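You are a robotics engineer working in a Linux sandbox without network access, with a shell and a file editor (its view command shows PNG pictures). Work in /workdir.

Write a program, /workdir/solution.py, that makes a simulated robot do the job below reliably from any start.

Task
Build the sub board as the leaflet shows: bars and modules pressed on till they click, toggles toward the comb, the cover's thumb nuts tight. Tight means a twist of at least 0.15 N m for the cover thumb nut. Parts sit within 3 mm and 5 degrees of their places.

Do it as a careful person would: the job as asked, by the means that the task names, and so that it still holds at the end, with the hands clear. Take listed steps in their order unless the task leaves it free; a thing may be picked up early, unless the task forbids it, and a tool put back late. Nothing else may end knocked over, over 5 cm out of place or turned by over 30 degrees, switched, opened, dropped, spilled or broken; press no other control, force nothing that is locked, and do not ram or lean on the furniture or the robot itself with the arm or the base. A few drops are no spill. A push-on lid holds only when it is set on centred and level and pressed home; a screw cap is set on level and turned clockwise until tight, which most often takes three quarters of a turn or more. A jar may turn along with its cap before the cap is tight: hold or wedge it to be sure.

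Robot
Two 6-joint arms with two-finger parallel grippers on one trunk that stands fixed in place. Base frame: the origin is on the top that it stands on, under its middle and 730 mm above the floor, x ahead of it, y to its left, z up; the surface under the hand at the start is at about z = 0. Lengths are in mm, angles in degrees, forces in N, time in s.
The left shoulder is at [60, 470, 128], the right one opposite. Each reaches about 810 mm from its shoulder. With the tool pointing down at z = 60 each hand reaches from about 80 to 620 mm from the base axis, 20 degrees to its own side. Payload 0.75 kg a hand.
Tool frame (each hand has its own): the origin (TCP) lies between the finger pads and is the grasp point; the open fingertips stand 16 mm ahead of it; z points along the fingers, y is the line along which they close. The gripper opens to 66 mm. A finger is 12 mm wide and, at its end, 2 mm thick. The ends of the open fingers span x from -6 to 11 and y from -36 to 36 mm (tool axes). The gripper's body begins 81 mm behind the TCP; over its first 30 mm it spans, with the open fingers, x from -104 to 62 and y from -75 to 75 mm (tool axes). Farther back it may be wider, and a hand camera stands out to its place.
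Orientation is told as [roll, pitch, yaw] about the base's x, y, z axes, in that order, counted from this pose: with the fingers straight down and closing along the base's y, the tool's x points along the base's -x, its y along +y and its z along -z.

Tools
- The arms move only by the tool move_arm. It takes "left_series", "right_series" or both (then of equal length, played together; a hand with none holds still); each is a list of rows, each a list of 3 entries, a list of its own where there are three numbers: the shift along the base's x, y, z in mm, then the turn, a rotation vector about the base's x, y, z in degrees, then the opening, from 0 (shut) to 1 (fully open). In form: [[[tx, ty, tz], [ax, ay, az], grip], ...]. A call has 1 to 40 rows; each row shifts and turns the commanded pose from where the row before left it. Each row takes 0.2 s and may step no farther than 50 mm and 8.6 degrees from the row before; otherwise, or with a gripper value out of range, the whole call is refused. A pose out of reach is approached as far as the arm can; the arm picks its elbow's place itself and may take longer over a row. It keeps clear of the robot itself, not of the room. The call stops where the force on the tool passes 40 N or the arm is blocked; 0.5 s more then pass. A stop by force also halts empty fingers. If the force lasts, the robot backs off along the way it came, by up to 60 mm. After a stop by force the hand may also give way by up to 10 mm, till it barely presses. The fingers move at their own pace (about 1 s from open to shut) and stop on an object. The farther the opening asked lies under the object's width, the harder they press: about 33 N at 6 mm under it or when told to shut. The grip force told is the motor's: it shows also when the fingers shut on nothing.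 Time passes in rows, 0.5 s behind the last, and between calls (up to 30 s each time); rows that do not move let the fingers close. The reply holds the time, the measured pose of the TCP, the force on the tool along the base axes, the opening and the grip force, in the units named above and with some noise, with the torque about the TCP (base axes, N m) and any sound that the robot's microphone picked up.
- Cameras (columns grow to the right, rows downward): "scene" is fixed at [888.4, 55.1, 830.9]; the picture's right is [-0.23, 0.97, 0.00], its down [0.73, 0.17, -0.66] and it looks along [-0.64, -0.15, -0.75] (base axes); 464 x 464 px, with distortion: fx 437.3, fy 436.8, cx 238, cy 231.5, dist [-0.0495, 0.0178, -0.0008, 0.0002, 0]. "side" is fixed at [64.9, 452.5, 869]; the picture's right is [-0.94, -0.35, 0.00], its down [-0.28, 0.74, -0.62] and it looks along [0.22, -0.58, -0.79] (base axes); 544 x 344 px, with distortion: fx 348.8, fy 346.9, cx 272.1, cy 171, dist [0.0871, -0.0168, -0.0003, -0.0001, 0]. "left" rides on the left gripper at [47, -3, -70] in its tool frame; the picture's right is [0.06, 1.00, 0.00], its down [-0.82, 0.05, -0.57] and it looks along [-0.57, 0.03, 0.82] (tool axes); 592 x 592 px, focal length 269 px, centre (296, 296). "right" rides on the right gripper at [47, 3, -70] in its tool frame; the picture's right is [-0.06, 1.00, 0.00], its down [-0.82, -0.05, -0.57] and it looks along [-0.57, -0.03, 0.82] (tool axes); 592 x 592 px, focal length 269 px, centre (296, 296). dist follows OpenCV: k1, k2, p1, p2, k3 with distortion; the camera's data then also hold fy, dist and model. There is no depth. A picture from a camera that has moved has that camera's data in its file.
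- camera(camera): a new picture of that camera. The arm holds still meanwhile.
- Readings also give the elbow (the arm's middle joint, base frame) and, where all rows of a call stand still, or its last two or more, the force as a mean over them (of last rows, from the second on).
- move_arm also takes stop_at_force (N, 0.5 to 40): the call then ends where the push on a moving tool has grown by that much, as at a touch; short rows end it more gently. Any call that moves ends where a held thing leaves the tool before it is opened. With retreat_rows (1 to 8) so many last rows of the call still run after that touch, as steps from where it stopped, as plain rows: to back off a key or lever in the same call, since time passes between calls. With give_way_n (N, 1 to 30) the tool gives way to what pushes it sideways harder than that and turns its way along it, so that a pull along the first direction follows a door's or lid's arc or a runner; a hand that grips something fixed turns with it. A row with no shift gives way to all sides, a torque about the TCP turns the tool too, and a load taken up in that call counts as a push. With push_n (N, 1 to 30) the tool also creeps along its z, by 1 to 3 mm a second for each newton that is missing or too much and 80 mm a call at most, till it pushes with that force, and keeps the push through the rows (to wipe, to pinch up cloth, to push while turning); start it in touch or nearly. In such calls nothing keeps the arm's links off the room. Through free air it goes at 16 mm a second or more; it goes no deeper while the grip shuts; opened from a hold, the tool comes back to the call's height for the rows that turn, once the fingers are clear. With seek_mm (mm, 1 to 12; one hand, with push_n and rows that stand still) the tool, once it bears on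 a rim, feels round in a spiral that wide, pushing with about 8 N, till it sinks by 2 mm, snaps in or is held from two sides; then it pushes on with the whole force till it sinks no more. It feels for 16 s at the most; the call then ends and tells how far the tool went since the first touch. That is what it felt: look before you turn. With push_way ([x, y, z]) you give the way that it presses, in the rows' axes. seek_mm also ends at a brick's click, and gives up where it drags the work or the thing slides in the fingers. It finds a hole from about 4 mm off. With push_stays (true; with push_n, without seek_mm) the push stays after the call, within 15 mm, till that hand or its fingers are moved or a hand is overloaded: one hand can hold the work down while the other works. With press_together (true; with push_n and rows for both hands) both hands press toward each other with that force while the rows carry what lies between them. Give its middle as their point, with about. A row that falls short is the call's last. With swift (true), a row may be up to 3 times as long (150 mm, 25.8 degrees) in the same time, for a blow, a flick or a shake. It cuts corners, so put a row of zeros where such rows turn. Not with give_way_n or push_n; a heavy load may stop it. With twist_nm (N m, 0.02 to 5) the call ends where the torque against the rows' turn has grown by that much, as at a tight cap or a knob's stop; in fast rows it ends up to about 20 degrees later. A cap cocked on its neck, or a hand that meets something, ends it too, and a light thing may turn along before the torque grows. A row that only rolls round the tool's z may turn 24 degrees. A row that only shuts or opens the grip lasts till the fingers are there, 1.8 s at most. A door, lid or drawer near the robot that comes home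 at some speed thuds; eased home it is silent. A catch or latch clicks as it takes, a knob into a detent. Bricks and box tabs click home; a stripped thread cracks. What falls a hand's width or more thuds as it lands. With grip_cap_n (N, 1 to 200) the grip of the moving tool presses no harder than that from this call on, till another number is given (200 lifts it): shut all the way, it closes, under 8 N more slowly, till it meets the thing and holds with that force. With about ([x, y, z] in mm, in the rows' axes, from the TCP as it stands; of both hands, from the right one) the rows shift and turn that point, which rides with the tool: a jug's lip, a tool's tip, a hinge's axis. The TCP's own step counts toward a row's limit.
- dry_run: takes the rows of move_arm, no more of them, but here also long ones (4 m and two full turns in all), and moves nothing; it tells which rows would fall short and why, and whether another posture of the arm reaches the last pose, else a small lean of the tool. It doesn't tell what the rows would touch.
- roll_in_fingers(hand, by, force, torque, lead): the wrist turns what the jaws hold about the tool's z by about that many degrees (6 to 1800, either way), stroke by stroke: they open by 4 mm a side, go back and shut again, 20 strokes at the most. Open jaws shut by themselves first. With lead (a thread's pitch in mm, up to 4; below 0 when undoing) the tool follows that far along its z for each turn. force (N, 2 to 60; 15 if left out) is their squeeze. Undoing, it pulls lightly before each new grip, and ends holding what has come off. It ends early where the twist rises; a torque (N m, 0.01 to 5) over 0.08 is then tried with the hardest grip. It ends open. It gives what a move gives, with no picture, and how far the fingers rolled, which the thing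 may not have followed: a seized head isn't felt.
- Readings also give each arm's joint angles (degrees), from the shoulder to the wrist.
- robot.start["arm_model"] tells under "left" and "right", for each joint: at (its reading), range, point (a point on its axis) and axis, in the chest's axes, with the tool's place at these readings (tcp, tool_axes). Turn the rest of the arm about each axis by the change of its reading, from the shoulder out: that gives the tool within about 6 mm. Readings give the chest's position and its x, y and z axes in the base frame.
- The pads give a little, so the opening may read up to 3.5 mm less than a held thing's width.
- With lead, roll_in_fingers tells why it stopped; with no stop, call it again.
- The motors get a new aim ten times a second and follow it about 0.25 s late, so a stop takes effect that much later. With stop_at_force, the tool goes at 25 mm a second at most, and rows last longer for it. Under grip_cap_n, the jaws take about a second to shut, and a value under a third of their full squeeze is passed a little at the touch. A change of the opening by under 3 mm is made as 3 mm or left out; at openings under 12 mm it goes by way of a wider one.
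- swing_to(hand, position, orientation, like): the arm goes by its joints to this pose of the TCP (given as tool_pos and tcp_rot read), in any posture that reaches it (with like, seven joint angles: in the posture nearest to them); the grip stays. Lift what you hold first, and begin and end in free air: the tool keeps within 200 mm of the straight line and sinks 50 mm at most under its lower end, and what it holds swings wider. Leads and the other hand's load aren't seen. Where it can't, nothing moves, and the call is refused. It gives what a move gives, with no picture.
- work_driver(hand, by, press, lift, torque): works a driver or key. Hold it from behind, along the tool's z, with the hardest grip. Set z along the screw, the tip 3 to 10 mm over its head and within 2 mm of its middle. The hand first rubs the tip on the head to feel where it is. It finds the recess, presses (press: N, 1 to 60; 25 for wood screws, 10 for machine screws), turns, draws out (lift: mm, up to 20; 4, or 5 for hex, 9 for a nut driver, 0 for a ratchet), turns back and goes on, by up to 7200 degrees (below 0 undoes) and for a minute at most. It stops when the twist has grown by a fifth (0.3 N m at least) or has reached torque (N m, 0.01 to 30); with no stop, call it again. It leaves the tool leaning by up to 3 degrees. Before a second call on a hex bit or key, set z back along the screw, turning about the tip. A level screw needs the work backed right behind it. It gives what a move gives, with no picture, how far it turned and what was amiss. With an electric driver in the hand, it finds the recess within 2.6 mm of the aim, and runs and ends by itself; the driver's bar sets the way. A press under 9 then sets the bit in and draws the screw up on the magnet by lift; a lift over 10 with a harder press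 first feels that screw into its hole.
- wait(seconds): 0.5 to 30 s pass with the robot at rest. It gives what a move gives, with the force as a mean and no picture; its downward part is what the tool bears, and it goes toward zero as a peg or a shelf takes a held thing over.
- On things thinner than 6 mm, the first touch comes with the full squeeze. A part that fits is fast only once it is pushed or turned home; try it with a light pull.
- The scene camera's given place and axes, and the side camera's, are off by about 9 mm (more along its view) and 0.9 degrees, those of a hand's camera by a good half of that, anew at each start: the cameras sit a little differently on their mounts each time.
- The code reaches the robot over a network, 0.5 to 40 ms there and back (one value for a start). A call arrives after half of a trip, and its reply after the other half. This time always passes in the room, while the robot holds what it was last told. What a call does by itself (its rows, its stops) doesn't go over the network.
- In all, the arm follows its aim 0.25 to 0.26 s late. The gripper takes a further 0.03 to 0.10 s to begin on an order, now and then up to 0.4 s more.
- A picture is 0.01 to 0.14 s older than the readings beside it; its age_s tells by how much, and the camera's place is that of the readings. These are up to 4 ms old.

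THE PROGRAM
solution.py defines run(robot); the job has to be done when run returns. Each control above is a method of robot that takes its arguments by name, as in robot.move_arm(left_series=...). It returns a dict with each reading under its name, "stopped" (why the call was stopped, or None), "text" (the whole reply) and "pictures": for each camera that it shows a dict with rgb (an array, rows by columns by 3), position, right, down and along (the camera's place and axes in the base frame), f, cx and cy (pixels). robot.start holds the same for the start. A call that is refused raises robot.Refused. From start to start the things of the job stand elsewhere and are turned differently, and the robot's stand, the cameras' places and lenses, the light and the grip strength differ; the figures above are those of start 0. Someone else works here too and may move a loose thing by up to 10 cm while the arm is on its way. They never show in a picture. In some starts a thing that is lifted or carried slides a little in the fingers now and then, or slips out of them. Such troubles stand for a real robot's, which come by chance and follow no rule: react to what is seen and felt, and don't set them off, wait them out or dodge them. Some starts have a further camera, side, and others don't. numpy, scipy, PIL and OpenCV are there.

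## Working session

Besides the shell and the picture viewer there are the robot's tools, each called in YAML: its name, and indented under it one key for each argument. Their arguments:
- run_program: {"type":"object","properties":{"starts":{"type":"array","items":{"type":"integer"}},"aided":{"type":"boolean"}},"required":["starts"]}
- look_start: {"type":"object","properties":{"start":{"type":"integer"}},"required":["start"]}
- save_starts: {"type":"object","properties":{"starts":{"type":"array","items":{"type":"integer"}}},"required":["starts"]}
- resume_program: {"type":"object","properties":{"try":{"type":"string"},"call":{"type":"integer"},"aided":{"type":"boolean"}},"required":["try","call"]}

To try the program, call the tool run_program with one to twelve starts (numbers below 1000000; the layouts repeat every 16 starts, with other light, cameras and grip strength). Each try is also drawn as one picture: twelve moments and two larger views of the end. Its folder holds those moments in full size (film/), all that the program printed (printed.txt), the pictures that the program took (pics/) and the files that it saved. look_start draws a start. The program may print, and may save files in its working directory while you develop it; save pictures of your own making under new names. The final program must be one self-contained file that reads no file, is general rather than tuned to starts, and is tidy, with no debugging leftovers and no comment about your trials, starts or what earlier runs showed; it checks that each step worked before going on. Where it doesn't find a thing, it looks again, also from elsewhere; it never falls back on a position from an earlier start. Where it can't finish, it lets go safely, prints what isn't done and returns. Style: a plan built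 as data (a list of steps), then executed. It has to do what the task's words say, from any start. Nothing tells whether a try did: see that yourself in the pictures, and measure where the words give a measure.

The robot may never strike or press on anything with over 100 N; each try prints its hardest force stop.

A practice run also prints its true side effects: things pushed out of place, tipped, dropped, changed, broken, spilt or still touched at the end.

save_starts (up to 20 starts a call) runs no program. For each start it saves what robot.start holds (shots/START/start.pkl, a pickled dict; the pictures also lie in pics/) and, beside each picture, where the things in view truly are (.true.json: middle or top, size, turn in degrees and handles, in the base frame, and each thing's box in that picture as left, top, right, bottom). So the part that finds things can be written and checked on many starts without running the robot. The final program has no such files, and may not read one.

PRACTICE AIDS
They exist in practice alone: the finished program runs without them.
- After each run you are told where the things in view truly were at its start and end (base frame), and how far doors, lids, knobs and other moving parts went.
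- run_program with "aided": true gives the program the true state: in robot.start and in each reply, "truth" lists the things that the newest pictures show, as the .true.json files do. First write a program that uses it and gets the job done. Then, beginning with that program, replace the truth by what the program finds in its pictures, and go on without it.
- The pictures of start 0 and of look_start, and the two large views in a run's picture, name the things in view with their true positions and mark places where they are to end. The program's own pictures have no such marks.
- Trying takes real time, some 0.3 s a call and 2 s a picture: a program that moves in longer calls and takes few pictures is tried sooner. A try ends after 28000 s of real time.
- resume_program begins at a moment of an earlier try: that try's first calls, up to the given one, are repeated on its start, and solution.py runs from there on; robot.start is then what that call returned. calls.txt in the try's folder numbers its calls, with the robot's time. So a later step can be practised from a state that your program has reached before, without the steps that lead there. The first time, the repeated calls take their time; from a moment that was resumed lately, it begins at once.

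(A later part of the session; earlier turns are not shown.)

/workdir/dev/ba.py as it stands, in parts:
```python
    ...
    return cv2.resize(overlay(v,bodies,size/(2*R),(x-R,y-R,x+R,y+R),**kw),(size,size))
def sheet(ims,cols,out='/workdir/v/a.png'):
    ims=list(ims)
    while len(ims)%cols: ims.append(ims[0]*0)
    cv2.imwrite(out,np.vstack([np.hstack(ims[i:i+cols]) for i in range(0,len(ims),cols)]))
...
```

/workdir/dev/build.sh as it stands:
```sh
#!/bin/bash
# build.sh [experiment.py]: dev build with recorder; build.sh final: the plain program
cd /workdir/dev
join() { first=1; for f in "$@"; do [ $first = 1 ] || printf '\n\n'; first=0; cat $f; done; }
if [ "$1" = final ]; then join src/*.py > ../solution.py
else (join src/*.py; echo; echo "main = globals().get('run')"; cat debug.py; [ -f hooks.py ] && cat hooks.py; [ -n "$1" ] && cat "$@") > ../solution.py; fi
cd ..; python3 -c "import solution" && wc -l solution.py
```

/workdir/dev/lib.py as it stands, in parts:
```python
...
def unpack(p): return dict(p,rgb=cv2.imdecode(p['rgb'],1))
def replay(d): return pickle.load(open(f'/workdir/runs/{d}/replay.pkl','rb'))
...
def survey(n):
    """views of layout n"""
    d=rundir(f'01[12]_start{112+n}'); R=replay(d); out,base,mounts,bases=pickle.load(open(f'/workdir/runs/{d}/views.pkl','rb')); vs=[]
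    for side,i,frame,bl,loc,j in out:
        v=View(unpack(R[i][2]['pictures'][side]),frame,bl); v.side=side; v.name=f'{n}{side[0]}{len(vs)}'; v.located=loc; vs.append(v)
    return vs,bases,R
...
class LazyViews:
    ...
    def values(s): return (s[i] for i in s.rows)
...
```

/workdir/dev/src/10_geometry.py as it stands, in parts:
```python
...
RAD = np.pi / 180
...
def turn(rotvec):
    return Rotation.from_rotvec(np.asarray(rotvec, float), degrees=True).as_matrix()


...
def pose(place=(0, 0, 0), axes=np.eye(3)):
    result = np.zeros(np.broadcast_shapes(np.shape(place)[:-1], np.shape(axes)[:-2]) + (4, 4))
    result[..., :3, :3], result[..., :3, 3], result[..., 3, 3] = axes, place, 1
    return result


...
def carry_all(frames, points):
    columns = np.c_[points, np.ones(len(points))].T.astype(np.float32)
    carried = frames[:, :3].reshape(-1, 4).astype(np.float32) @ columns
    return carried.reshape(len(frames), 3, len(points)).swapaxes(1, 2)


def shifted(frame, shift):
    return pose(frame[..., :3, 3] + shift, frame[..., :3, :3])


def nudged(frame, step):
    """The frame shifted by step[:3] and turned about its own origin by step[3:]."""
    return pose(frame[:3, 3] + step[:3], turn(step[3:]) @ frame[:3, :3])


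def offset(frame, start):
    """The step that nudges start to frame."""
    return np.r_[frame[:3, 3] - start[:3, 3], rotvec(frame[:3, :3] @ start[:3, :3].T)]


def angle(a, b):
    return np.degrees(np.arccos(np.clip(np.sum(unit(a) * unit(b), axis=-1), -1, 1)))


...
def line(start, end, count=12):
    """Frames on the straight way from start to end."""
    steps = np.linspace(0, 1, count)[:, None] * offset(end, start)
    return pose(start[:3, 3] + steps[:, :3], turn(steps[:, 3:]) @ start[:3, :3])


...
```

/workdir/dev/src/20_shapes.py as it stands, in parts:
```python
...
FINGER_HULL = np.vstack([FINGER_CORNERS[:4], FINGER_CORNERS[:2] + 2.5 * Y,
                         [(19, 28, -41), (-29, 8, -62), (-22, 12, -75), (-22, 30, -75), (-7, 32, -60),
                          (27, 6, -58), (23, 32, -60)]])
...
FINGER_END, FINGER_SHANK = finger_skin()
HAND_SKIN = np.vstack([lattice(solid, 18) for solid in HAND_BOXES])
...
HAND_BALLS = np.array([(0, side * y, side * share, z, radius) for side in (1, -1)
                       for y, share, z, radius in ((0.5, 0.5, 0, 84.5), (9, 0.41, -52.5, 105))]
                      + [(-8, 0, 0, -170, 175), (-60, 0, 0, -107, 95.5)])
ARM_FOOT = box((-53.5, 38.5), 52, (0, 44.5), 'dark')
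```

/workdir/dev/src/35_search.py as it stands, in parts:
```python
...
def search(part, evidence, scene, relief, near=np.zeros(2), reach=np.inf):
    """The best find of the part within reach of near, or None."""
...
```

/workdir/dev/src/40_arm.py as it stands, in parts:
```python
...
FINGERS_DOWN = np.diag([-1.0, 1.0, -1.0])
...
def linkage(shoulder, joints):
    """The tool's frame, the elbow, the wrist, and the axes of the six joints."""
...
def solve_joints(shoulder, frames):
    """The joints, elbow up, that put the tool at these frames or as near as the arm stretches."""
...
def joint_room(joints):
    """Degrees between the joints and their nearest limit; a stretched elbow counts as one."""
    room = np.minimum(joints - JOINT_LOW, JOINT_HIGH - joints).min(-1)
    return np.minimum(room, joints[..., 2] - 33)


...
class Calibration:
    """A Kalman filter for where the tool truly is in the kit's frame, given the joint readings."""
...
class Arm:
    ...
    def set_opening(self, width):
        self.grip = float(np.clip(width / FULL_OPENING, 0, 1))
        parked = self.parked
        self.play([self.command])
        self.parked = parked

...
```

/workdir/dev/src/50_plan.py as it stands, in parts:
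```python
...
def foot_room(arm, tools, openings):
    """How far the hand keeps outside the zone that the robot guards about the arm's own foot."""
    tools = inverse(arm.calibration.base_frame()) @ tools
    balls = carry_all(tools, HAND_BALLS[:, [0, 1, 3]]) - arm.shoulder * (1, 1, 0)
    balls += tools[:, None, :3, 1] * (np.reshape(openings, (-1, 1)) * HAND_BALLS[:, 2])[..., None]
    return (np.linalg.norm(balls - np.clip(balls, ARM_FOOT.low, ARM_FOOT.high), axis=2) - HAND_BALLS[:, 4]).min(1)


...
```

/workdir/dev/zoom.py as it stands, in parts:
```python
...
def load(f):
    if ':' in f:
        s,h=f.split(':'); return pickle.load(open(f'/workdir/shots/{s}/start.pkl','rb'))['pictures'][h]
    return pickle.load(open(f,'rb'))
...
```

```bash
cd /workdir/dev; cat > x8.py <<'E'
def main(robot):
    Arm.assume_command=lambda a:(setattr(a,'command',a.reading),setattr(a,'guessing',True))
    rng=np.random.default_rng(1); arm=Arm(robot,'right',pose()); S=arm.shoulder; Ts=[]
    while len(Ts)<420:
        a=rng.uniform(-45,85)*RAD; u=np.array([np.cos(a),np.sin(a),0])
        ax=turn(rng.uniform(-5,60)*np.cross(Z,u))@turn(np.r_[rng.normal(size=2)*10,0])@turn(rng.uniform(0,360)*Z)@FINGERS_DOWN
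        z=rng.uniform(10,60) if rng.random()<.6 else rng.uniform(60,130)
        T=pose(S*[1,1,0]+np.arange(230,60,-2.)[:,None]*u+z*Z,ax); op=[66,35,22][len(Ts)%3]
        room=foot_room(arm,T,op); k=np.argmax(room<-22)
        if k<25: continue
        A,B=T[k-24],T[k]; q=solve_joints(S,np.array([A,B,shifted(A,u*40+60*Z)]))
        if joint_room(q).min()<0 or np.abs(q[0]-q[1]).max()>40: continue
        Ts.append((op,A,B,q[2]))
    out=[]
    for actual in (66,35,22):
        arm.set_opening(actual)
        for op,A,B,qs in Ts:
            if op!=actual: continue
            fr=list(linkage(S,np.linspace(arm.joints,qs,9)[1:])[0])+list(line(A,B,25)); rows=[]; c=arm.command
            for f in fr: s=offset(f,c); rows.append([s[:3].tolist(),s[3:].tolist(),arm.grip]); c=f
            out.append((arm.opening,np.array(fr),robot.dry_run(right_series=rows)['text']))
    pickle.dump(out,open('dry.pkl','wb'))
E
sed -n '/^def line/,/^$/p' src/10_geometry.py; ./build.sh x8.py
```

```text
def line(start, end, count=12):
    """Frames on the straight way from start to end."""
    steps = np.linspace(0, 1, count)[:, None] * offset(end, start)
    return pose(start[:3, 3] + steps[:, :3], turn(steps[:, 3:]) @ start[:3, :3])

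2387 solution.py
```

run_program:
  starts: [1020,1016,1011,0]
  aided: true

```text
start 1020: the program ran to its end; ended at 8 s after 423 calls; force stops 0; side effects: none; picture: runs/023_start1020/film.png
truly, at the start (base frame, mm): comb busbar middle [412.0, -69.0, 22.0], turned 91.0 degrees; cable entry middle [220.0, -248.0, 27.0], turned -127.0 degrees; cable entry middle [286.0, -383.0, 27.0], turned -29.0 degrees; cable entry middle [238.0, -403.0, 27.0], turned -67.0 degrees; sub board cover middle [463.0, -438.0, 40.0], turned -168.0 degrees; main switch middle [408.0, 197.0, 55.0], turned -90.0 degrees; earth leakage breaker middle [408.0, 112.0, 55.0], turned -90.0 degrees; twenty five amp breaker middle [263.0, 152.0, 55.0], turned -90.0 degrees; twenty amp breaker middle [263.0, 277.0, 55.0], turned -90.0 degrees; twenty amp breaker middle [263.0, 87.0, 55.0], turned -90.0 degrees; ten amp breaker middle [408.0, 272.0, 55.0], turned -90.0 degrees; six amp breaker middle [263.0, 215.0, 55.0], turned -90.0 degrees; blank module middle [448.0, 37.0, 51.0], turned -90.0 degrees; earth bar middle [483.0, -156.0, 28.0], turned -90.0 degrees; neutral bar middle [440.0, -274.0, 22.0], turned -22.0 degrees; cover thumb nut middle [141.0, -358.0, 9.0], turned -73.0 degrees
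truly, at the end (base frame, mm): comb busbar middle [412.0, -69.0, 22.0], turned 91.0 degrees; cable entry middle [220.0, -248.0, 27.0], turned -127.0 degrees; cable entry middle [286.0, -383.0, 27.0], turned -29.0 degrees; cable entry middle [238.0, -403.0, 27.0], turned -67.0 degrees; sub board cover middle [463.0, -438.0, 40.0], turned -168.0 degrees; main switch middle [408.0, 197.0, 55.0], turned -90.0 degrees; earth leakage breaker middle [408.0, 112.0, 55.0], turned -90.0 degrees; twenty five amp breaker middle [263.0, 152.0, 55.0], turned -90.0 degrees; twenty amp breaker middle [263.0, 277.0, 55.0], turned -90.0 degrees; twenty amp breaker middle [263.0, 87.0, 55.0], turned -90.0 degrees; ten amp breaker middle [408.0, 272.0, 55.0], turned -90.0 degrees; six amp breaker middle [263.0, 215.0, 55.0], turned -90.0 degrees; blank module middle [448.0, 37.0, 51.0], turned -90.0 degrees; earth bar middle [483.0, -156.0, 28.0], turned -90.0 degrees; neutral bar middle [440.0, -274.0, 22.0], turned -22.0 degrees; cover thumb nut middle [141.0, -358.0, 9.0], turned -73.0 degrees

start 1016: the program ran to its end; ended at 15 s after 423 calls; force stops 0; side effects: none; picture: runs/023_start1016/film.png
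truly, at the start (base frame, mm): comb busbar middle [426.0, -113.0, 30.0], turned -90.0 degrees; cable entry middle [151.0, -260.0, 12.0], turned -13.0 degrees; cable entry middle [199.0, -272.0, 27.0], turned -65.0 degrees; cable entry middle [196.0, -493.0, 27.0], turned 1.0 degrees; sub board cover middle [394.0, -363.0, 43.0], turned 89.0 degrees; main switch middle [408.0, 197.0, 55.0], turned -90.0 degrees; earth leakage breaker middle [408.0, 112.0, 55.0], turned -90.0 degrees; twenty five amp breaker middle [263.0, 152.0, 55.0], turned -90.0 degrees; twenty amp breaker middle [263.0, 277.0, 55.0], turned -90.0 degrees; twenty amp breaker middle [263.0, 87.0, 55.0], turned -90.0 degrees; ten amp breaker middle [408.0, 272.0, 55.0], turned -90.0 degrees; six amp breaker middle [263.0, 215.0, 55.0], turned -90.0 degrees; blank module middle [448.0, 37.0, 51.0], turned -90.0 degrees; earth bar middle [483.0, -156.0, 28.0], turned -90.0 degrees; neutral bar middle [483.0, -70.0, 28.0], turned -90.0 degrees; cover thumb nut middle [155.0, -150.0, 9.0], turned -148.0 degrees
truly, at the end (base frame, mm): comb busbar middle [426.0, -113.0, 30.0], turned -90.0 degrees; cable entry middle [151.0, -260.0, 12.0], turned -13.0 degrees; cable entry middle [199.0, -272.0, 27.0], turned -65.0 degrees; cable entry middle [196.0, -493.0, 27.0], turned 1.0 degrees; sub board cover middle [394.0, -363.0, 43.0], turned 89.0 degrees; main switch middle [408.0, 197.0, 55.0], turned -90.0 degrees; earth leakage breaker middle [408.0, 112.0, 55.0], turned -90.0 degrees; twenty five amp breaker middle [263.0, 152.0, 55.0], turned -90.0 degrees; twenty amp breaker middle [263.0, 277.0, 55.0], turned -90.0 degrees; twenty amp breaker middle [263.0, 87.0, 55.0], turned -90.0 degrees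; ten amp breaker middle [408.0, 272.0, 55.0], turned -90.0 degrees; six amp breaker middle [263.0, 215.0, 55.0], turned -90.0 degrees; blank module middle [448.0, 37.0, 51.0], turned -90.0 degrees; earth bar middle [483.0, -156.0, 28.0], turned -90.0 degrees; neutral bar middle [483.0, -70.0, 28.0], turned -90.0 degrees; cover thumb nut middle [155.0, -150.0, 9.0], turned -148.0 degrees

start 1011: the program ran to its end; ended at 9 s after 423 calls; force stops 0; side effects: none; picture: runs/023_start1011/film.png
truly, at the start (base frame, mm): comb busbar middle [426.0, -113.0, 30.0], turned -90.0 degrees; cable entry middle [188.0, -376.0, 27.0], turned -172.0 degrees; cable entry middle [134.0, -292.0, 12.0], turned -88.0 degrees; cable entry middle [196.0, -483.0, 27.0], turned -45.0 degrees; sub board cover middle [408.0, -373.0, 43.0], turned -90.0 degrees; main switch middle [488.0, 203.0, 33.0], turned 19.0 degrees; earth leakage breaker middle [408.0, 112.0, 55.0], turned -90.0 degrees; twenty five amp breaker middle [263.0, 152.0, 55.0], turned -90.0 degrees; twenty amp breaker middle [263.0, 277.0, 55.0], turned -90.0 degrees; twenty amp breaker middle [263.0, 87.0, 55.0], turned -90.0 degrees; ten amp breaker middle [408.0, 272.0, 55.0], turned -90.0 degrees; six amp breaker middle [263.0, 215.0, 55.0], turned -90.0 degrees; blank module middle [448.0, 37.0, 51.0], turned -90.0 degrees; earth bar middle [475.0, -160.0, 22.0], turned 106.0 degrees; neutral bar middle [483.0, -70.0, 28.0], turned -90.0 degrees; cover thumb nut middle [130.0, -340.0, 9.0], turned 16.0 degrees
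truly, at the end (base frame, mm): comb busbar middle [426.0, -113.0, 30.0], turned -90.0 degrees; cable entry middle [188.0, -376.0, 27.0], turned -172.0 degrees; cable entry middle [134.0, -292.0, 12.0], turned -88.0 degrees; cable entry middle [196.0, -483.0, 27.0], turned -45.0 degrees; sub board cover middle [408.0, -373.0, 43.0], turned -90.0 degrees; main switch middle [488.0, 203.0, 33.0], turned 19.0 degrees; earth leakage breaker middle [408.0, 112.0, 55.0], turned -90.0 degrees; twenty five amp breaker middle [263.0, 152.0, 55.0], turned -90.0 degrees; twenty amp breaker middle [263.0, 277.0, 55.0], turned -90.0 degrees; twenty amp breaker middle [263.0, 87.0, 55.0], turned -90.0 degrees; ten amp breaker middle [408.0, 272.0, 55.0], turned -90.0 degrees; six amp breaker middle [263.0, 215.0, 55.0], turned -90.0 degrees; blank module middle [448.0, 37.0, 51.0], turned -90.0 degrees; earth bar middle [475.0, -160.0, 22.0], turned 106.0 degrees; neutral bar middle [483.0, -70.0, 28.0], turned -90.0 degrees; cover thumb nut middle [130.0, -340.0, 9.0], turned 16.0 degrees

start 0: the program ran to its end; ended at 20 s after 423 calls; force stops 0; side effects: none; picture: runs/023_start0/film.png
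truly, at the start (base frame, mm): comb busbar middle [426.0, -113.0, 30.0], turned -90.0 degrees; cable entry middle [149.0, -305.0, 12.0], turned -32.0 degrees; cable entry middle [243.0, -320.0, 27.0], turned 101.0 degrees; cable entry middle [226.0, -472.0, 27.0], turned -3.0 degrees; sub board cover middle [408.0, -373.0, 43.0], turned -90.0 degrees; main switch middle [484.0, 183.0, 33.0], turned -83.0 degrees; earth leakage breaker middle [408.0, 112.0, 55.0], turned -90.0 degrees; twenty five amp breaker middle [263.0, 152.0, 55.0], turned -90.0 degrees; twenty amp breaker middle [263.0, 277.0, 55.0], turned -90.0 degrees; twenty amp breaker middle [263.0, 87.0, 55.0], turned -90.0 degrees; ten amp breaker middle [408.0, 272.0, 55.0], turned -90.0 degrees; six amp breaker middle [263.0, 215.0, 55.0], turned -90.0 degrees; blank module middle [448.0, 37.0, 51.0], turned -90.0 degrees; earth bar middle [479.0, -207.0, 22.0], turned 37.0 degrees; neutral bar middle [474.0, -29.0, 22.0], turned -9.0 degrees; cover thumb nut middle [226.0, -560.0, 9.0], turned 144.0 degrees
truly, at the end (base frame, mm): comb busbar middle [426.0, -113.0, 30.0], turned -90.0 degrees; cable entry middle [149.0, -305.0, 12.0], turned -32.0 degrees; cable entry middle [243.0, -320.0, 27.0], turned 101.0 degrees; cable entry middle [226.0, -472.0, 27.0], turned -3.0 degrees; sub board cover middle [408.0, -373.0, 43.0], turned -90.0 degrees; main switch middle [484.0, 183.0, 33.0], turned -83.0 degrees; earth leakage breaker middle [408.0, 112.0, 55.0], turned -90.0 degrees; twenty five amp breaker middle [263.0, 152.0, 55.0], turned -90.0 degrees; twenty amp breaker middle [263.0, 277.0, 55.0], turned -90.0 degrees; twenty amp breaker middle [263.0, 87.0, 55.0], turned -90.0 degrees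; ten amp breaker middle [408.0, 272.0, 55.0], turned -90.0 degrees; six amp breaker middle [263.0, 215.0, 55.0], turned -90.0 degrees; blank module middle [448.0, 37.0, 51.0], turned -90.0 degrees; earth bar middle [479.0, -207.0, 22.0], turned 37.0 degrees; neutral bar middle [474.0, -29.0, 22.0], turned -9.0 degrees; cover thumb nut middle [226.0, -560.0, 9.0], turned 144.0 degrees
```

```bash
cd /workdir/dev; cat > z5.py <<'E'
from lib import *
class A: pass
a=A(); a.shoulder=np.array([60,-470,127.9]); a.calibration=Calibration(a.shoulder,pose())
res={}
for s in (0,1020,1016,1011):
    D=pickle.load(open(f'/workdir/runs/023_start{s}/dry.pkl','rb')); r=[]
    for op,fr,t in D:
        m=re.search(r"row (\d+): the arm would meet the robot's body; short by ([\d.]+)",t)
        if not m: r.append((-99 if 'every' in t else np.nan,0)); continue
        k=int(m[1])-1
        r.append((foot_room(a,fr[k:k+1],op)[0] if k>8 else np.nan,float(m[2])))
    res[s]=np.array(r); x=res[s][:,0]; print(s,len(x),np.isnan(x).sum(),(x==-99).sum(),np.nanpercentile(x[x>-99],[0,2,10,50,90,98,100]))
print(D[0][2][:400]); print(D[5][2][:400])
for s in (1020,1016,1011):
    d=res[s][:,0]-res[0][:,0]; print(s,np.nanpercentile(d,[0,2,10,50,90,98,100]))
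E
python3 z5.py
```

```text
0 420 4 0 [-21.53 -17.66  -7.93  -0.41   5.4    8.68  20.77]
1020 420 3 0 [-22.57 -18.83  -7.38  -0.43   5.41   8.53  20.73]
1016 420 3 0 [-21.68 -17.64  -7.42  -0.46   5.85   8.67  18.8 ]
1011 420 3 0 [-22.58 -18.45  -7.65  -0.53   5.35   8.67  20.73]
right hand would fall short: row 19, 20, 21, 22, 23, 24, 25, 26, 27, 28, 29, 30, 31, 32, 33 (row 19: the arm would meet the robot's body; short by 4.0 mm and 0.0 degrees; no clear posture reaches the last pose from here)
right hand would fall short: row 23, 24, 25, 26, 27, 28, 29, 30, 31, 32, 33 (row 23: the arm would meet the robot's body; short by 3.0 mm and 0.0 degrees; no clear posture reaches the last pose from here)
1020 [-28.31  -1.98  -0.04  -0.     1.86   1.99   2.  ]
1016 [-13.08  -1.92   0.     0.     1.53   1.98   2.  ]
1011 [-28.31  -1.93  -0.04  -0.     1.64   1.95   2.  ]
```

```bash
cd /workdir/dev; cat > z6.py <<'E'
from lib import *
S=np.array([60,-470,127.9])
def data():
    out=[]
    for s in (0,1020):
        for op,fr,t in pickle.load(open(f'/workdir/runs/023_start{s}/dry.pkl','rb')):
            m=re.search(r"row (\d+): the arm would meet the robot's body; short by ([\d.]+)",t)
            if m and int(m[1])>9 and float(m[2])<6: k=int(m[1])-1; out.append((op,nudged(fr[k],.5*offset(fr[k-1],fr[k])),float(m[2])))
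    return np.array([o[0] for o in out]),np.array([o[1] for o in out]),np.array([o[2] for o in out])
if __name__=='__main__':
    op,T,sh=data(); print(len(T),np.unique(sh,return_counts=True))
    balls=carry_all(T,HAND_BALLS[:,[0,1,3]])-S*(1,1,0); balls+=T[:,None,:3,1]*(op[:,None]*HAND_BALLS[:,2])[...,None]
    d=np.linalg.norm(balls-np.clip(balls,ARM_FOOT.low,ARM_FOOT.high),axis=2)-HAND_BALLS[:,4]; r=d.min(1); w=d.argmin(1); w=np.array([0,1,0,1,2,3])[w]
    import matplotlib
E
python3 z6.py 2>&1 | tail -3; sed -n '/^STAND/,/^$/p;/^FINGER_HULL/,/^HAND_BALLS/p' src/20_shapes.py | cut -c1-200
```

```text
  File "/workdir/dev/z6.py", line 14, in <module>
    import matplotlib
ModuleNotFoundError: No module named 'matplotlib'
STAND = Shape([rod(0, 0, size, (0, top), 'grey', sharp=False) for size, top in ((104, 60), (50, 900))]
              + [rod(60, y, size, (0, top), 'dark', sharp=False)
                 for y in (470, -470) for size, top in ((220, 22), (140, 190))], 50)

FINGER_HULL = np.vstack([FINGER_CORNERS[:4], FINGER_CORNERS[:2] + 2.5 * Y,
                         [(19, 28, -41), (-29, 8, -62), (-22, 12, -75), (-22, 30, -75), (-7, 32, -60),
                          (27, 6, -58), (23, 32, -60)]])
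HAND_BOXES = [box(48, 150, (-105, -78), 'black'), box((-104, -30), 50, (-135, -81), 'black'),
              box((24, 62), 36, (-100, -66), 'black'), box(60, 76, (-190, -105), 'black')]


def both_fingers(points, opening):
    return np.vstack([points * (1, side, 1) + (0, side * opening / 2, 0) for side in (1, -1)])


def finger_skin():
    """Points on the edges of a finger: close ones near its tip, and wider ones further up."""
    corners = FINGER_HULL
    pairs = [(0, 1), (0, 2), (1, 11), (4, 9), (5, 3), (3, 6), (4, 3), (6, 12), (9, 12), (2, 11)]
    points = np.vstack([np.linspace(corners[a], corners[b], int(np.linalg.norm(corners[a] - corners[b]) / 2.5) + 1)
                        for a, b in pairs])
    return points[points[:, 2] > -8], points[points[:, 2] <= -8][::3]


FINGER_END, FINGER_SHANK = finger_skin()
HAND_SKIN = np.vstack([lattice(solid, 18) for solid in HAND_BOXES])
# The robot keeps these balls off each arm's foot: x, y, the share of the opening that adds to y, z, and radius.
HAND_BALLS = np.array([(0, side * y, side * share, z, radius) for side in (1, -1)
```

```bash
cd /workdir/dev; python3 - <<'E'
from lib import *
R=replay('022_start1020')
ids=[i for i,(n,k,r) in enumerate(R) if n=='camera' and (i<22 or 920<i<960)]
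print(ids)
ims=[]
for i in (17,19,927,931):
    j=min(ids,key=lambda x:abs(x-i)); p=list(R[j][2]['pictures'].values())[0]; ims.append(unpack(p)['rgb'][::-1,::-1,::-1])
cv2.imwrite('/workdir/v/a.png',np.vstack([np.hstack(ims[:2]),np.hstack(ims[2:])]))
E
```

```text
[5, 6, 8, 10, 13, 14, 16, 18, 20, 921, 923, 950]
```

View /workdir/v/a.png

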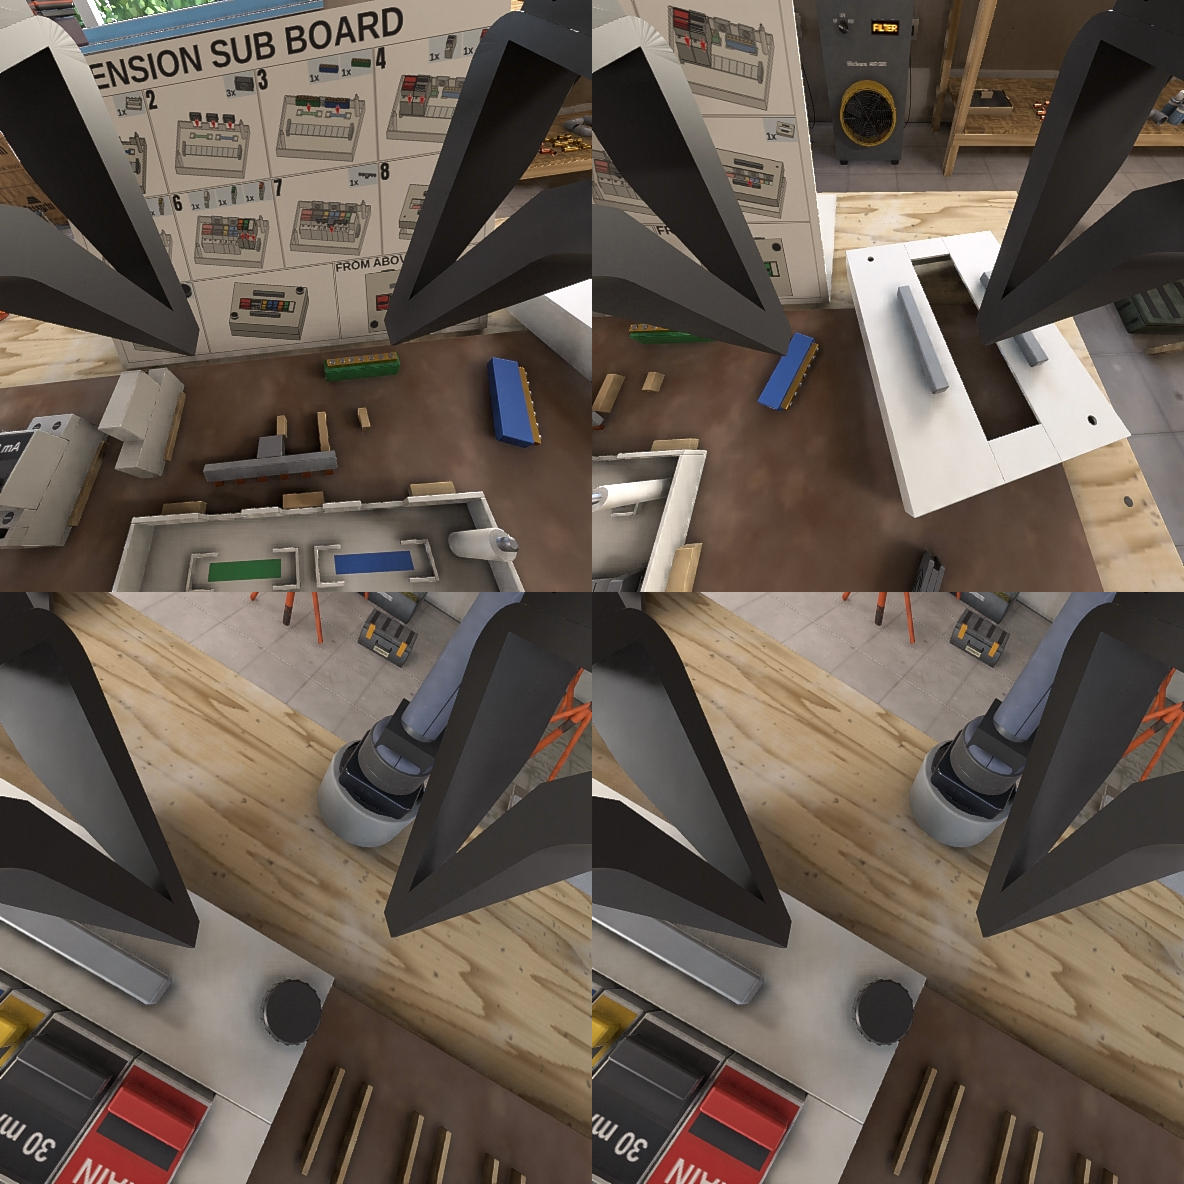

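```bash
cd /workdir/dev; sed -i '/import matplotlib/d' z6.py; cat >> z6.py <<'E'
    q=solve_joints(S,T); rel=T[:,:3,3]-S*(1,1,0); az=np.degrees(np.arctan2(rel[:,1],rel[:,0])); lean=angle(T[:,:3,2],-Z)
    for k in range(4): print('ball',k,(w==k).sum(),np.percentile(r[w==k],[0,5,50,95,100]) if (w==k).any() else '')
    for name,x,edges in (('az',az,range(-45,90,15)),('z',rel[:,2],range(10,140,15)),('lean',lean,range(0,80,10)),('roll',q[:,5],range(-180,181,30)),('j3',q[:,2],range(120,175,6))):
        print(name,' '.join('%d:%.0f±%.0f'%(a,np.median(r[(x>=a)&(x<b)]),r[(x>=a)&(x<b)].std()) for a,b in zip(edges,list(edges)[1:]) if ((x>=a)&(x<b)).any()))
E
python3 z6.py; nproc
```

```text
827 (array([3., 4., 5.]), array([211, 390, 226]))
ball 0 616 [-22.08 -12.02   0.68   7.76  13.39]
ball 1 201 [-9.01 -7.08  0.46  7.59 21.75]
ball 2 10 [-3.59 -3.13 -0.39  4.68  7.26]
ball 3 0 
az -45:0±5 -30:2±6 -15:1±6 0:1±5 15:-2±6 30:-0±6 45:-0±5 60:0±5
z 10:-4±6 25:-0±3 40:1±3 55:2±4 70:4±5 85:3±8 100:-16±10 115:8±0
lean 0:1±6 10:1±6 20:-1±5 30:-3±5 40:1±5 50:2±7 60:3±8
roll -180:-2±6 -150:-1±4 -120:-1±4 -90:1±5 -60:1±7 -30:3±6 0:1±5 30:3±6 60:-0±6 90:-1±5 120:0±5 150:-3±7
j3 120:9±0 126:3±3 132:2±5 138:-2±6 144:-1±5 150:0±7 156:0±4 162:-1±1
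2
```

```bash
cd /workdir/dev; cat > z7.py <<'E'
from z6 import *
from scipy.optimize import least_squares
op,T,sh=data(); op,T=op[:414],T[:414]; O=S*(1,1,0)
def W(c,T,op): # c rows: x,y,share,z
    P=carry_all(T,c[:,[0,1,3]]).astype(float)-O; return P+T[:,None,:3,1]*(op[:,None]*c[:,2])[...,None]
def cyl(P,cx,R,H): g=np.stack([np.hypot(P[...,0]-cx,P[...,1])-R,P[...,2]-H],-1); return np.linalg.norm(np.maximum(g,0),axis=-1)+np.minimum(g.max(-1),0)
def bx(P,cx,hx,hy,H): g=np.stack([np.abs(P[...,0]-cx)-hx,np.abs(P[...,1])-hy,P[...,2]-H],-1); return np.linalg.norm(np.maximum(g,0),axis=-1)+np.minimum(g.max(-1),0)
def Wd(c,T,op): return np.einsum('nij,kj->nki',T[:,:3,:3],c[:,[0,1,3]])+T[:,None,:3,3]-O+T[:,None,:3,1]*(op[:,None]*c[:,2])[...,None]
def model(p,T,op,kind,n=9):
    # capsule fingers: points along a segment with radius varying
    s=np.linspace(0,1,n)[:,None]; a=np.r_[p[0],p[1],.5,p[2],p[3]]; b=np.r_[p[4],p[5],.5,p[6],p[7]]; f=a+s*(b-a)
    f=np.vstack([f,f*[1,-1,-1,1,1],[p[8],p[9],0,p[10],p[11]],[p[8],-p[9],0,p[10],p[11]],[p[12],0,0,p[13],p[14]]])
    P=Wd(f,T,op); d=(cyl(P,*p[15:18]) if kind=='cyl' else bx(P,p[15],p[16],p[18],p[17]))-f[:,4]
    return d
if __name__=='__main__':
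  for kind in ('cyl','box'):
    for R0,r0 in ((100,20),(70,50),(40,80)):
        x0=np.array([0,5,0,r0,0,20,-60,r0+15,0,50,-100,r0+20,-70,-100,r0+20,0,R0,110-r0,R0],float)
        r=least_squares(lambda p:np.r_[model(p,T,op,kind).min(1),.02*(p-x0)],x0,loss='soft_l1',f_scale=2); e=r.fun[:len(T)]
        print(kind,r.x.round(1),'rms %.2f'%e.std(),np.percentile(e,[0,2,50,98,100]),np.bincount(model(r.x,T,op,kind).argmin(1)))
E
python3 z7.py
```

```text
cyl [   3.6    0.7   11.5   15.     0.1    2.9  -55.6   41.2    9.9   74.8  -76.8   14.1  -66.2 -100.2   45.4   12.3   92.8   74.4  100. ] rms 4.22 [-18.01  -9.49  -0.02   6.72   8.74] [126   6   6  10  10   7  10   9  35 108   6   1   6   3  16  10  11  25   2   3   4]
cyl [   3.6    0.7   11.2   15.9   -0.3    2.3  -55.1   41.7   13.7   58.1  -66.6   26.  -100.9 -135.2   65.5   12.3   92.2   73.8   70. ] rms 4.17 [-18.    -9.61   0.09   6.71   8.76] [127   8   7   9   8   7  10   9  31 108   6   1   6   6  14   9  10  20   7   9   2]
cyl [   3.6    0.8   11.1   16.7   -0.     2.9  -55.6   42.8   10.    75.   -77.2   15.7  -64.5 -131.2   67.5   12.3   91.4   73.5   40. ] rms 4.20 [-17.9   -9.27  -0.     6.77   8.77] [125   8   6  12   7   7  10  11  34 108   6   1   6   4  17  10   9  26   2   3   2]
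box [   3.     6.5   30.   -27.7   -0.7   21.3  -52.1   -3.4   32.6    0.  -208.9  124.3  -34.3  -99.5   24.3   12.2  112.1  100.7  109.3] rms 6.52 [-20.37 -14.54   0.15  12.    20.73] [113   4   9   7  10   2  11   7  34  94   6   2   8   3  10  11  11  31   8   7  26]
box [   3.4    0.4   10.2   76.6   -1.1    5.   -52.7  102.4   14.5   31.9 -251.   229.5  -72.9  -95.1   76.3  -15.9   54.1   51.4   26.5] rms 5.43 [-27.83 -22.15   0.15   5.68  14.57] [121   5   9   9   7  13   9  11  31 109   5  11   2   5   7  11   7  30   4   7   1]
box [   3.3    0.4   10.4   76.2   -0.8    5.   -50.4  101.3   14.7   31.6 -257.6  235.4  -40.1 -130.7  120.4   -0.7   39.3   51.3   26.7] rms 5.41 [-27.7  -22.03   0.12   5.7   14.4 ] [121   5   9   7   6  12  11  12  32 109   4  11   2   5   5  10   9  31   4   7   2]
```

```bash
cd /workdir/dev; cat > z8.py <<'E'
from z7 import *
print(FINGER_HULL)
FS=np.vstack([FINGER_END[::2],FINGER_SHANK,FINGER_HULL])
def pts(T,op):
    f=np.c_[FS[:,:2],np.full(len(FS),.5),FS[:,2]]; h=np.c_[HAND_SKIN[:,:2],0*HAND_SKIN[:,0],HAND_SKIN[:,2]]
    c=np.vstack([f,f*[1,-1,-1,1],h]); return Wd(c,T,op),c
P,c=pts(T,op)
r=least_squares(lambda p:cyl(P,*p[:3]).min(1)-p[3],[12,92,74,14],loss='soft_l1',f_scale=2); e=r.fun; print(r.x,e.std(),np.percentile(e,[0,2,10,50,90,98,100]))
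w=cyl(P,*r.x[:3]).argmin(1); Pw=P[np.arange(len(P)),w]; cw=c[w]
az=np.degrees(np.arctan2(Pw[:,1],Pw[:,0])); lean=angle(T[:,:3,2],-Z); q=solve_joints(S,T)
for name,x,edges in (('az',az,range(-50,100,10)),('pz',Pw[:,2],range(0,140,10)),('tz',cw[:,3],range(-140,30,15)),('lean',lean,range(0,80,10)),('roll',q[:,5],range(-180,181,30)),('op',op,(0,25,40,70))):
    print(name,' '.join('%d:%.0f±%.0f'%(a,np.median(e[(x>=a)&(x<b)]),e[(x>=a)&(x<b)].std()) for a,b in zip(edges,list(edges)[1:]) if ((x>=a)&(x<b)).any()))
im=np.full((600,1200,3),255,np.uint8)
for p,ee,cc in zip(Pw,e,cw):
    col=(0,0,255) if cc[3]>0 else (0,160,0) if cc[3]>-76 else (255,0,0)
    cv2.circle(im,(int(100+3*p[0]),int(380-2.6*p[1])),2,col,-1); cv2.circle(im,(int(400+5*np.hypot(p[0],p[1])),int(580-4*p[2])),2,col,-1)
cv2.imwrite('/workdir/v/a.png',im)
E
python3 z8.py
```

```text
[[ -1.58  -0.16  15.36]
 [  8.19   0.29  16.64]
 [-26.99   6.97 -53.9 ]
 [ 16.41  20.33 -25.94]
 [ -1.58   2.34  15.36]
 [  8.19   2.79  16.64]
 [ 19.    28.   -41.  ]
 [-29.     8.   -62.  ]
 [-22.    12.   -75.  ]
 [-22.    30.   -75.  ]
 [ -7.    32.   -60.  ]
 [ 27.     6.   -58.  ]
 [ 23.    32.   -60.  ]]
[  9.97 135.26 113.95 -31.  ] 4.3868689755478885 [-18.35  -9.23  -6.11   0.02   4.8    8.16  11.55]
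az -50:3±3 -40:5±3 -30:2±3 -20:-1±2 -10:-4±3 0:-5±4 10:-2±4 20:1±4 30:3±3 40:2±3 50:0±3 60:-2±3 70:-4±4 80:0±3
pz 0:-3±3 10:-4±6 20:-0±4 30:1±4 40:0±4 50:2±4 60:-1±4 70:-3±3 80:2±3 90:9±2
tz -95:-2±0 -80:2±5 -65:4±4 -50:3±5 -35:1±4 -20:-0±3 -5:-0±3 10:-0±4
lean 0:0±4 10:1±4 20:-0±4 30:-1±4 40:-0±5 50:-2±5 60:2±4
roll -180:-0±5 -150:1±4 -120:1±4 -90:-1±4 -60:-0±4 -30:-1±3 0:-1±4 30:-0±4 60:-1±4 90:1±3 120:1±5 150:2±4
op 0:-0±5 25:-0±5 40:0±4
```

View /workdir/v/a.png

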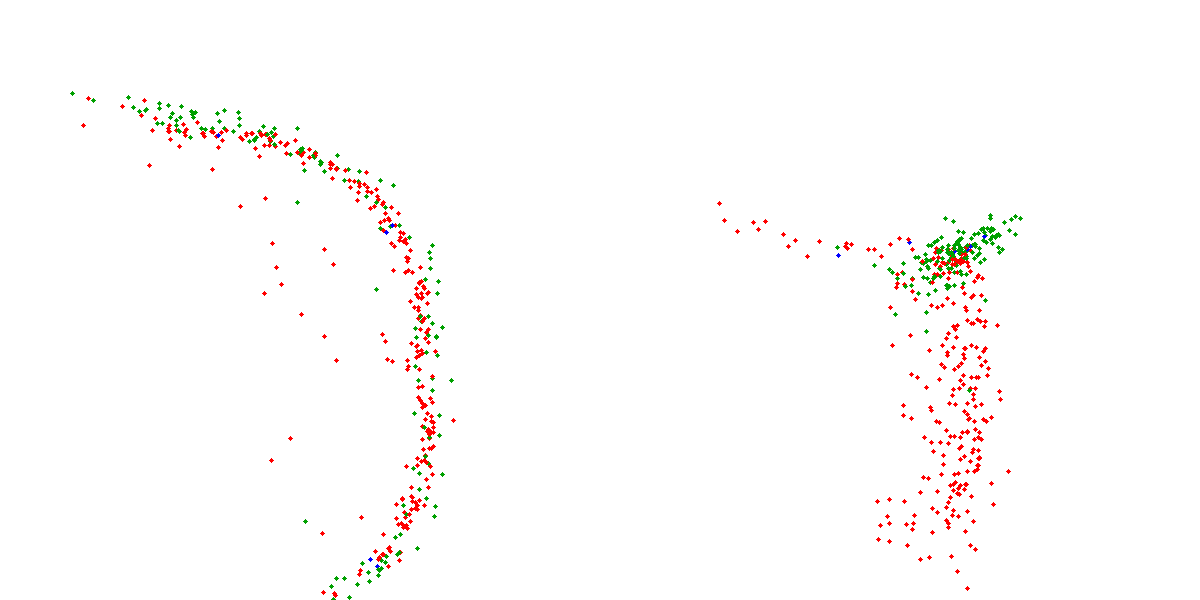

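```bash
cd /workdir/dev; cat > z9.py <<'E'
from z7 import *
FS=np.vstack([FINGER_END[::2],FINGER_SHANK,FINGER_HULL])
def pts(T,op,FS=FS,HS=HAND_SKIN):
    f=np.c_[FS[:,:2],np.full(len(FS),.5),FS[:,2]]; h=np.c_[HS[:,:2],0*HS[:,0],HS[:,2]]
    c=np.vstack([f,f*[1,-1,-1,1],h]); return Wd(c,T,op),c
def prism(P,hx,hy,rc,z0,z1,rz):
    g=np.stack([np.abs(P[...,0])-hx+rc,np.abs(P[...,1])-hy+rc],-1); side=np.linalg.norm(np.maximum(g,0),axis=-1)+np.minimum(g.max(-1),0)-rc
    g=np.stack([side+rz,np.maximum(P[...,2]-z1,z0-P[...,2])+rz],-1); return np.linalg.norm(np.maximum(g,0),axis=-1)+np.minimum(g.max(-1),0)-rz
def show(e,P,c,d):
    w=d.argmin(1); Pw=P[np.arange(len(P)),w]; cw=c[w]
    az=np.degrees(np.arctan2(Pw[:,1],Pw[:,0])); lean=angle(T[:,:3,2],-Z); q=solve_joints(S,T)
    for name,x,edges in (('az',az,range(-50,100,10)),('pz',Pw[:,2],range(0,140,10)),('tz',cw[:,3],range(-140,30,15)),('tx',cw[:,0],range(-110,70,15)),('lean',lean,range(0,80,10)),('roll',q[:,5],range(-180,181,30)),('op',op,(0,25,40,70))):
        print(name,' '.join('%d:%.1f±%.1f'%(a,np.median(e[(x>=a)&(x<b)]),e[(x>=a)&(x<b)].std()) for a,b in zip(edges,list(edges)[1:]) if ((x>=a)&(x<b)).any()))
if __name__=='__main__':
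    P,c=pts(T,op)
    r=least_squares(lambda p:prism(P,*p).min(1),[107,98,60,15,85,10],loss='soft_l1',f_scale=2); e=r.fun; print(r.x,e.std(),np.percentile(e,[0,2,10,50,90,98,100]))
    show(e,P,c,prism(P,*r.x))
    def caps(p,n=7):
        s=np.linspace(0,1,n)[:,None]; a=np.r_[p[0],p[1],.5,p[2],0]; b=np.r_[p[3],p[4],.5,p[5],p[6]]; f=a+s*(b-a)
        return np.vstack([f,f*[1,-1,-1,1,1],[p[7],p[8],0,p[9],p[10]],[p[7],-p[8],0,p[9],p[10]],[p[11],0,0,p[12],p[13]]])
    x0=np.array([3.6,.7,12,0,5,-56,28,0,60,-95,15,-70,-100,30,*r.x])
    def fn(p): f=caps(p); return prism(Wd(f,T,op),*p[14:])-f[:,4]
    r=least_squares(lambda p:np.r_[fn(p).min(1),.03*(p-x0)],x0,loss='soft_l1',f_scale=2); e=r.fun[:len(T)]; print(r.x,e.std(),np.percentile(e,[0,2,10,50,90,98,100]))
    f=caps(r.x); show(e,Wd(f,T,op),f,fn(r.x))
E
python3 z9.py
```

```text
[108.36  96.84  71.74  28.41  83.04 -21.95] 2.8915220744311347 [-7.63 -3.87 -2.52 -0.17  4.16  8.06 12.73]
az -50:-0.2±2.2 -40:0.5±2.3 -30:0.5±2.4 -20:1.4±2.3 -10:-0.7±2.0 0:-2.3±2.2 10:-0.6±2.3 20:-0.8±2.9 30:-0.1±2.9 40:-0.9±2.3 50:-0.6±2.0 60:-0.5±3.3 70:0.5±3.0 80:6.3±2.4
pz 20:1.2±2.4 30:-0.7±1.2 40:0.1±3.0 50:-0.4±2.5 60:-0.0±2.2 70:-1.6±2.3 80:0.8±2.8 90:11.2±2.2
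tz -95:-1.9±4.5 -80:0.2±4.3 -65:2.5±3.6 -50:2.1±3.2 -35:0.4±3.2 -20:-0.7±2.8 -5:-0.3±2.0 10:-0.4±2.5
tx -110:-1.9±4.5 -35:3.0±2.8 -20:2.7±2.9 -5:-0.3±2.4 10:-1.1±2.1 25:-0.3±3.0 40:6.3±6.4
lean 0:0.8±3.0 10:0.3±3.6 20:0.3±3.0 30:-0.4±2.0 40:-0.2±1.8 50:-0.9±1.6 60:-0.2±4.3
roll -180:1.1±2.0 -150:1.4±2.7 -120:0.5±3.0 -90:-1.2±1.4 -60:-0.6±3.4 -30:-0.2±2.9 0:-0.4±1.8 30:-1.3±1.4 60:-0.9±2.7 90:0.4±3.4 120:1.6±3.0 150:1.5±3.5
op 0:0.0±2.9 25:-0.2±3.0 40:-0.3±2.8
[   3.09   -0.29   13.42   -1.15    8.51  -63.21   20.84    7.63   51.5   -86.81   17.03   -9.32 -105.8    43.87  113.68  101.6    77.13   24.27   84.62  -43.94] 2.8455384702559883 [-7.79 -5.14 -2.97  0.1   3.4   7.64 15.18]
az -50:0.3±2.1 -40:0.6±2.2 -30:1.2±2.0 -20:0.8±2.9 -10:0.4±2.2 0:-2.0±2.4 10:-0.6±2.3 20:-0.2±2.4 30:0.2±3.3 40:-0.8±2.7 50:0.0±1.9 60:-0.3±2.9 70:0.7±2.6 80:2.7±4.1
pz 10:3.6±2.1 20:0.3±1.8 30:0.2±1.4 40:0.1±2.6 50:0.1±2.5 60:0.7±2.6 70:-1.4±2.3 80:-1.1±2.9 90:0.0±3.7 100:0.7±2.9 110:0.4±6.6 120:0.2±1.1
tz -110:0.4±2.6 -95:-0.4±4.5 -65:0.7±3.5 -50:-1.4±3.1 -35:-1.3±1.3 -20:-0.6±2.0 -5:0.3±2.1 10:0.2±2.7
tx -20:0.4±2.6 -5:0.1±2.9
lean 0:-0.6±3.1 10:-0.4±3.4 20:1.2±2.3 30:0.2±2.1 40:0.2±2.0 50:-0.5±2.1 60:-0.5±5.1
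roll -180:-0.2±1.9 -150:0.6±1.6 -120:-1.0±2.2 -90:-0.6±3.0 -60:0.7±3.8 -30:0.4±3.0 0:0.2±2.3 30:0.3±2.1 60:-1.5±2.9 90:-0.7±3.3 120:0.3±2.7 150:0.6±2.7
op 0:0.3±3.1 25:0.2±2.7 40:-0.1±2.8
```

```bash
cd /workdir/dev; cat > z10.py <<'E'
from z9 import *
def side(P,hx,hy,rc): return np.linalg.norm(np.maximum(np.abs(P[...,:2])-(hx-rc,hy-rc),0),axis=-1)-rc
def d(P,p): return np.maximum(side(P,*p[:3]),P[...,2]-p[3])
for name,FS_ in (('full',FS),('thin',np.vstack([FINGER_END[::4],FINGER_SHANK[::2]])),('half',np.vstack([FINGER_END[::3],FINGER_SHANK]))):
    P,c=pts(T,op,FS_); low=P[:,:,2].min(1)>20
    r=least_squares(lambda p:d(P[low],p).min(1),[108,97,72,83],loss='soft_l1',f_scale=2); e=d(P,r.x).min(1)
    print(name,P.shape,r.x,e[low].std(),np.percentile(e[low],[0,2,10,50,90,98,100]),np.percentile(e[~low],[0,2,10,50,90,98,100]))
show(e,P,c,d(P,r.x))
E
python3 z10.py; grep -n "PAD_X\b.*=\|PAD_DEPTH.*=\|^TIP\|ANY_WAY =" src/*.py | head; sed -n '/^def entry/,/^def /p;/^def nut/,/^$/p' src/20_shapes.py
```

```text
full (414, 528, 3) [108.41  95.85  71.25  83.25] 2.670043990175404 [-5.49 -3.79 -2.39 -0.05  3.99  6.52 12.76] [-14.32  -8.65  -4.32  -0.55   5.26   9.35  12.52]
thin (414, 426, 3) [109.22  97.1   73.08  83.93] 2.675786593950543 [-4.34 -3.73 -2.84 -0.27  3.77  6.91 11.51] [-15.12  -8.07  -4.23  -0.09   5.32   8.9   11.85]
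half (414, 484, 3) [108.77  96.74  73.58  83.63] 2.5498059363892978 [-4.95 -3.65 -2.56 -0.03  3.66  6.36 11.87] [-14.68  -8.56  -4.15  -0.01   4.94   8.94  12.15]
az -50:0.5±2.1 -40:1.4±2.6 -30:0.8±2.6 -20:0.8±2.3 -10:-0.6±1.9 0:-2.9±3.4 10:-1.0±3.6 20:-0.8±3.2 30:0.4±3.3 40:-0.4±1.9 50:-0.9±2.5 60:-0.5±3.5 70:0.3±3.2 80:6.4±2.6
pz 0:-0.9±2.3 10:-4.2±4.5 20:-1.3±3.3 30:0.2±1.9 40:0.5±1.8 50:0.4±2.9 60:0.7±1.9 70:-1.2±2.4 80:0.4±2.8 90:9.6±2.0
tz -95:-2.5±4.1 -80:0.2±4.4 -65:2.8±3.2 -50:2.9±3.3 -35:0.7±3.2 -20:-0.9±2.6 -5:-1.6±1.7 10:-0.4±3.0
tx -110:-2.5±4.1 -35:3.4±2.3 -20:3.6±2.9 -5:-0.4±3.0 10:-1.2±1.9 25:0.2±3.5 40:12.1±0.0
lean 0:1.4±2.9 10:0.5±3.6 20:0.1±3.1 30:-1.0±2.6 40:-0.0±2.5 50:-0.6±3.4 60:-0.0±4.0
roll -180:0.7±3.7 -150:0.7±2.9 -120:0.9±3.0 -90:-0.9±1.9 -60:-0.4±3.4 -30:-0.2±2.9 0:-0.9±2.9 30:-0.8±1.8 60:-0.4±2.7 90:0.4±3.4 120:1.4±4.2 150:0.8±4.0
op 0:-0.2±3.6 25:-0.0±3.3 40:0.0±2.8
src/20_shapes.py:73:ONE_WAY, TWO_WAYS, ANY_WAY = ([pose(axes=turn(a * Z)) for a in range(0, 360, step)] for step in (360, 180, 30))
src/20_shapes.py:161:TIP, PAD_X, PAD_DEPTH = 16.0, 2.5, 5.0
def entry():
    solids = [box(outward(0, side, 2.2, 3.15), 35.3, (0.1, 22.4), 'grey') for side in (1, -1)]
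    solids.append(box(4.4, 29, (3.2, 22.4), 'grey'))
    pinches = [Pinch((0, 0, 15), X, 11, 0, True), Pinch((0, 0, 11.5), X, 11, 1)]
    pinches += [Pinch((x, 0, 11.5), Y, 36, 1) for x in (-2.8, 2.8)]
    rings = [[(x, radius * np.cos(a), RING_Z + radius * np.sin(a)) for a in np.linspace(0, 2 * np.pi, count)]
             for x in (-RING_X, RING_X) for radius, count in ((8.65, 37), (4.7, 21))]
    lines = [pair for ring in rings for pair in zip(ring, ring[1:])]
    return Kind(Shape(solids, 1.5, lines), [(-Z, 0), (X, 0), (Z, None), (Y, None)], pinches, TWO_WAYS)


def comb():
def nut():
    solids = [rod(0, 0, 24.9, (4, 16), 'gloss'), rod(0, 0, 15.9, (PAINT, 4), 'gloss'), rod(0, 0, 5.5, paint(0), 'dark')]
    pinches = [Pinch((0, 0, 10.5), X, 25, 0, True), Pinch((0, 0, 8.5), X, 25, 0.5)]
    rests = [(-Z, 0), (Y, 2), (Z, None), (unit((0, 0.66, -0.75)), None)]
    return Kind(Shape(solids, 1.5), rests, pinches, ANY_WAY)
```

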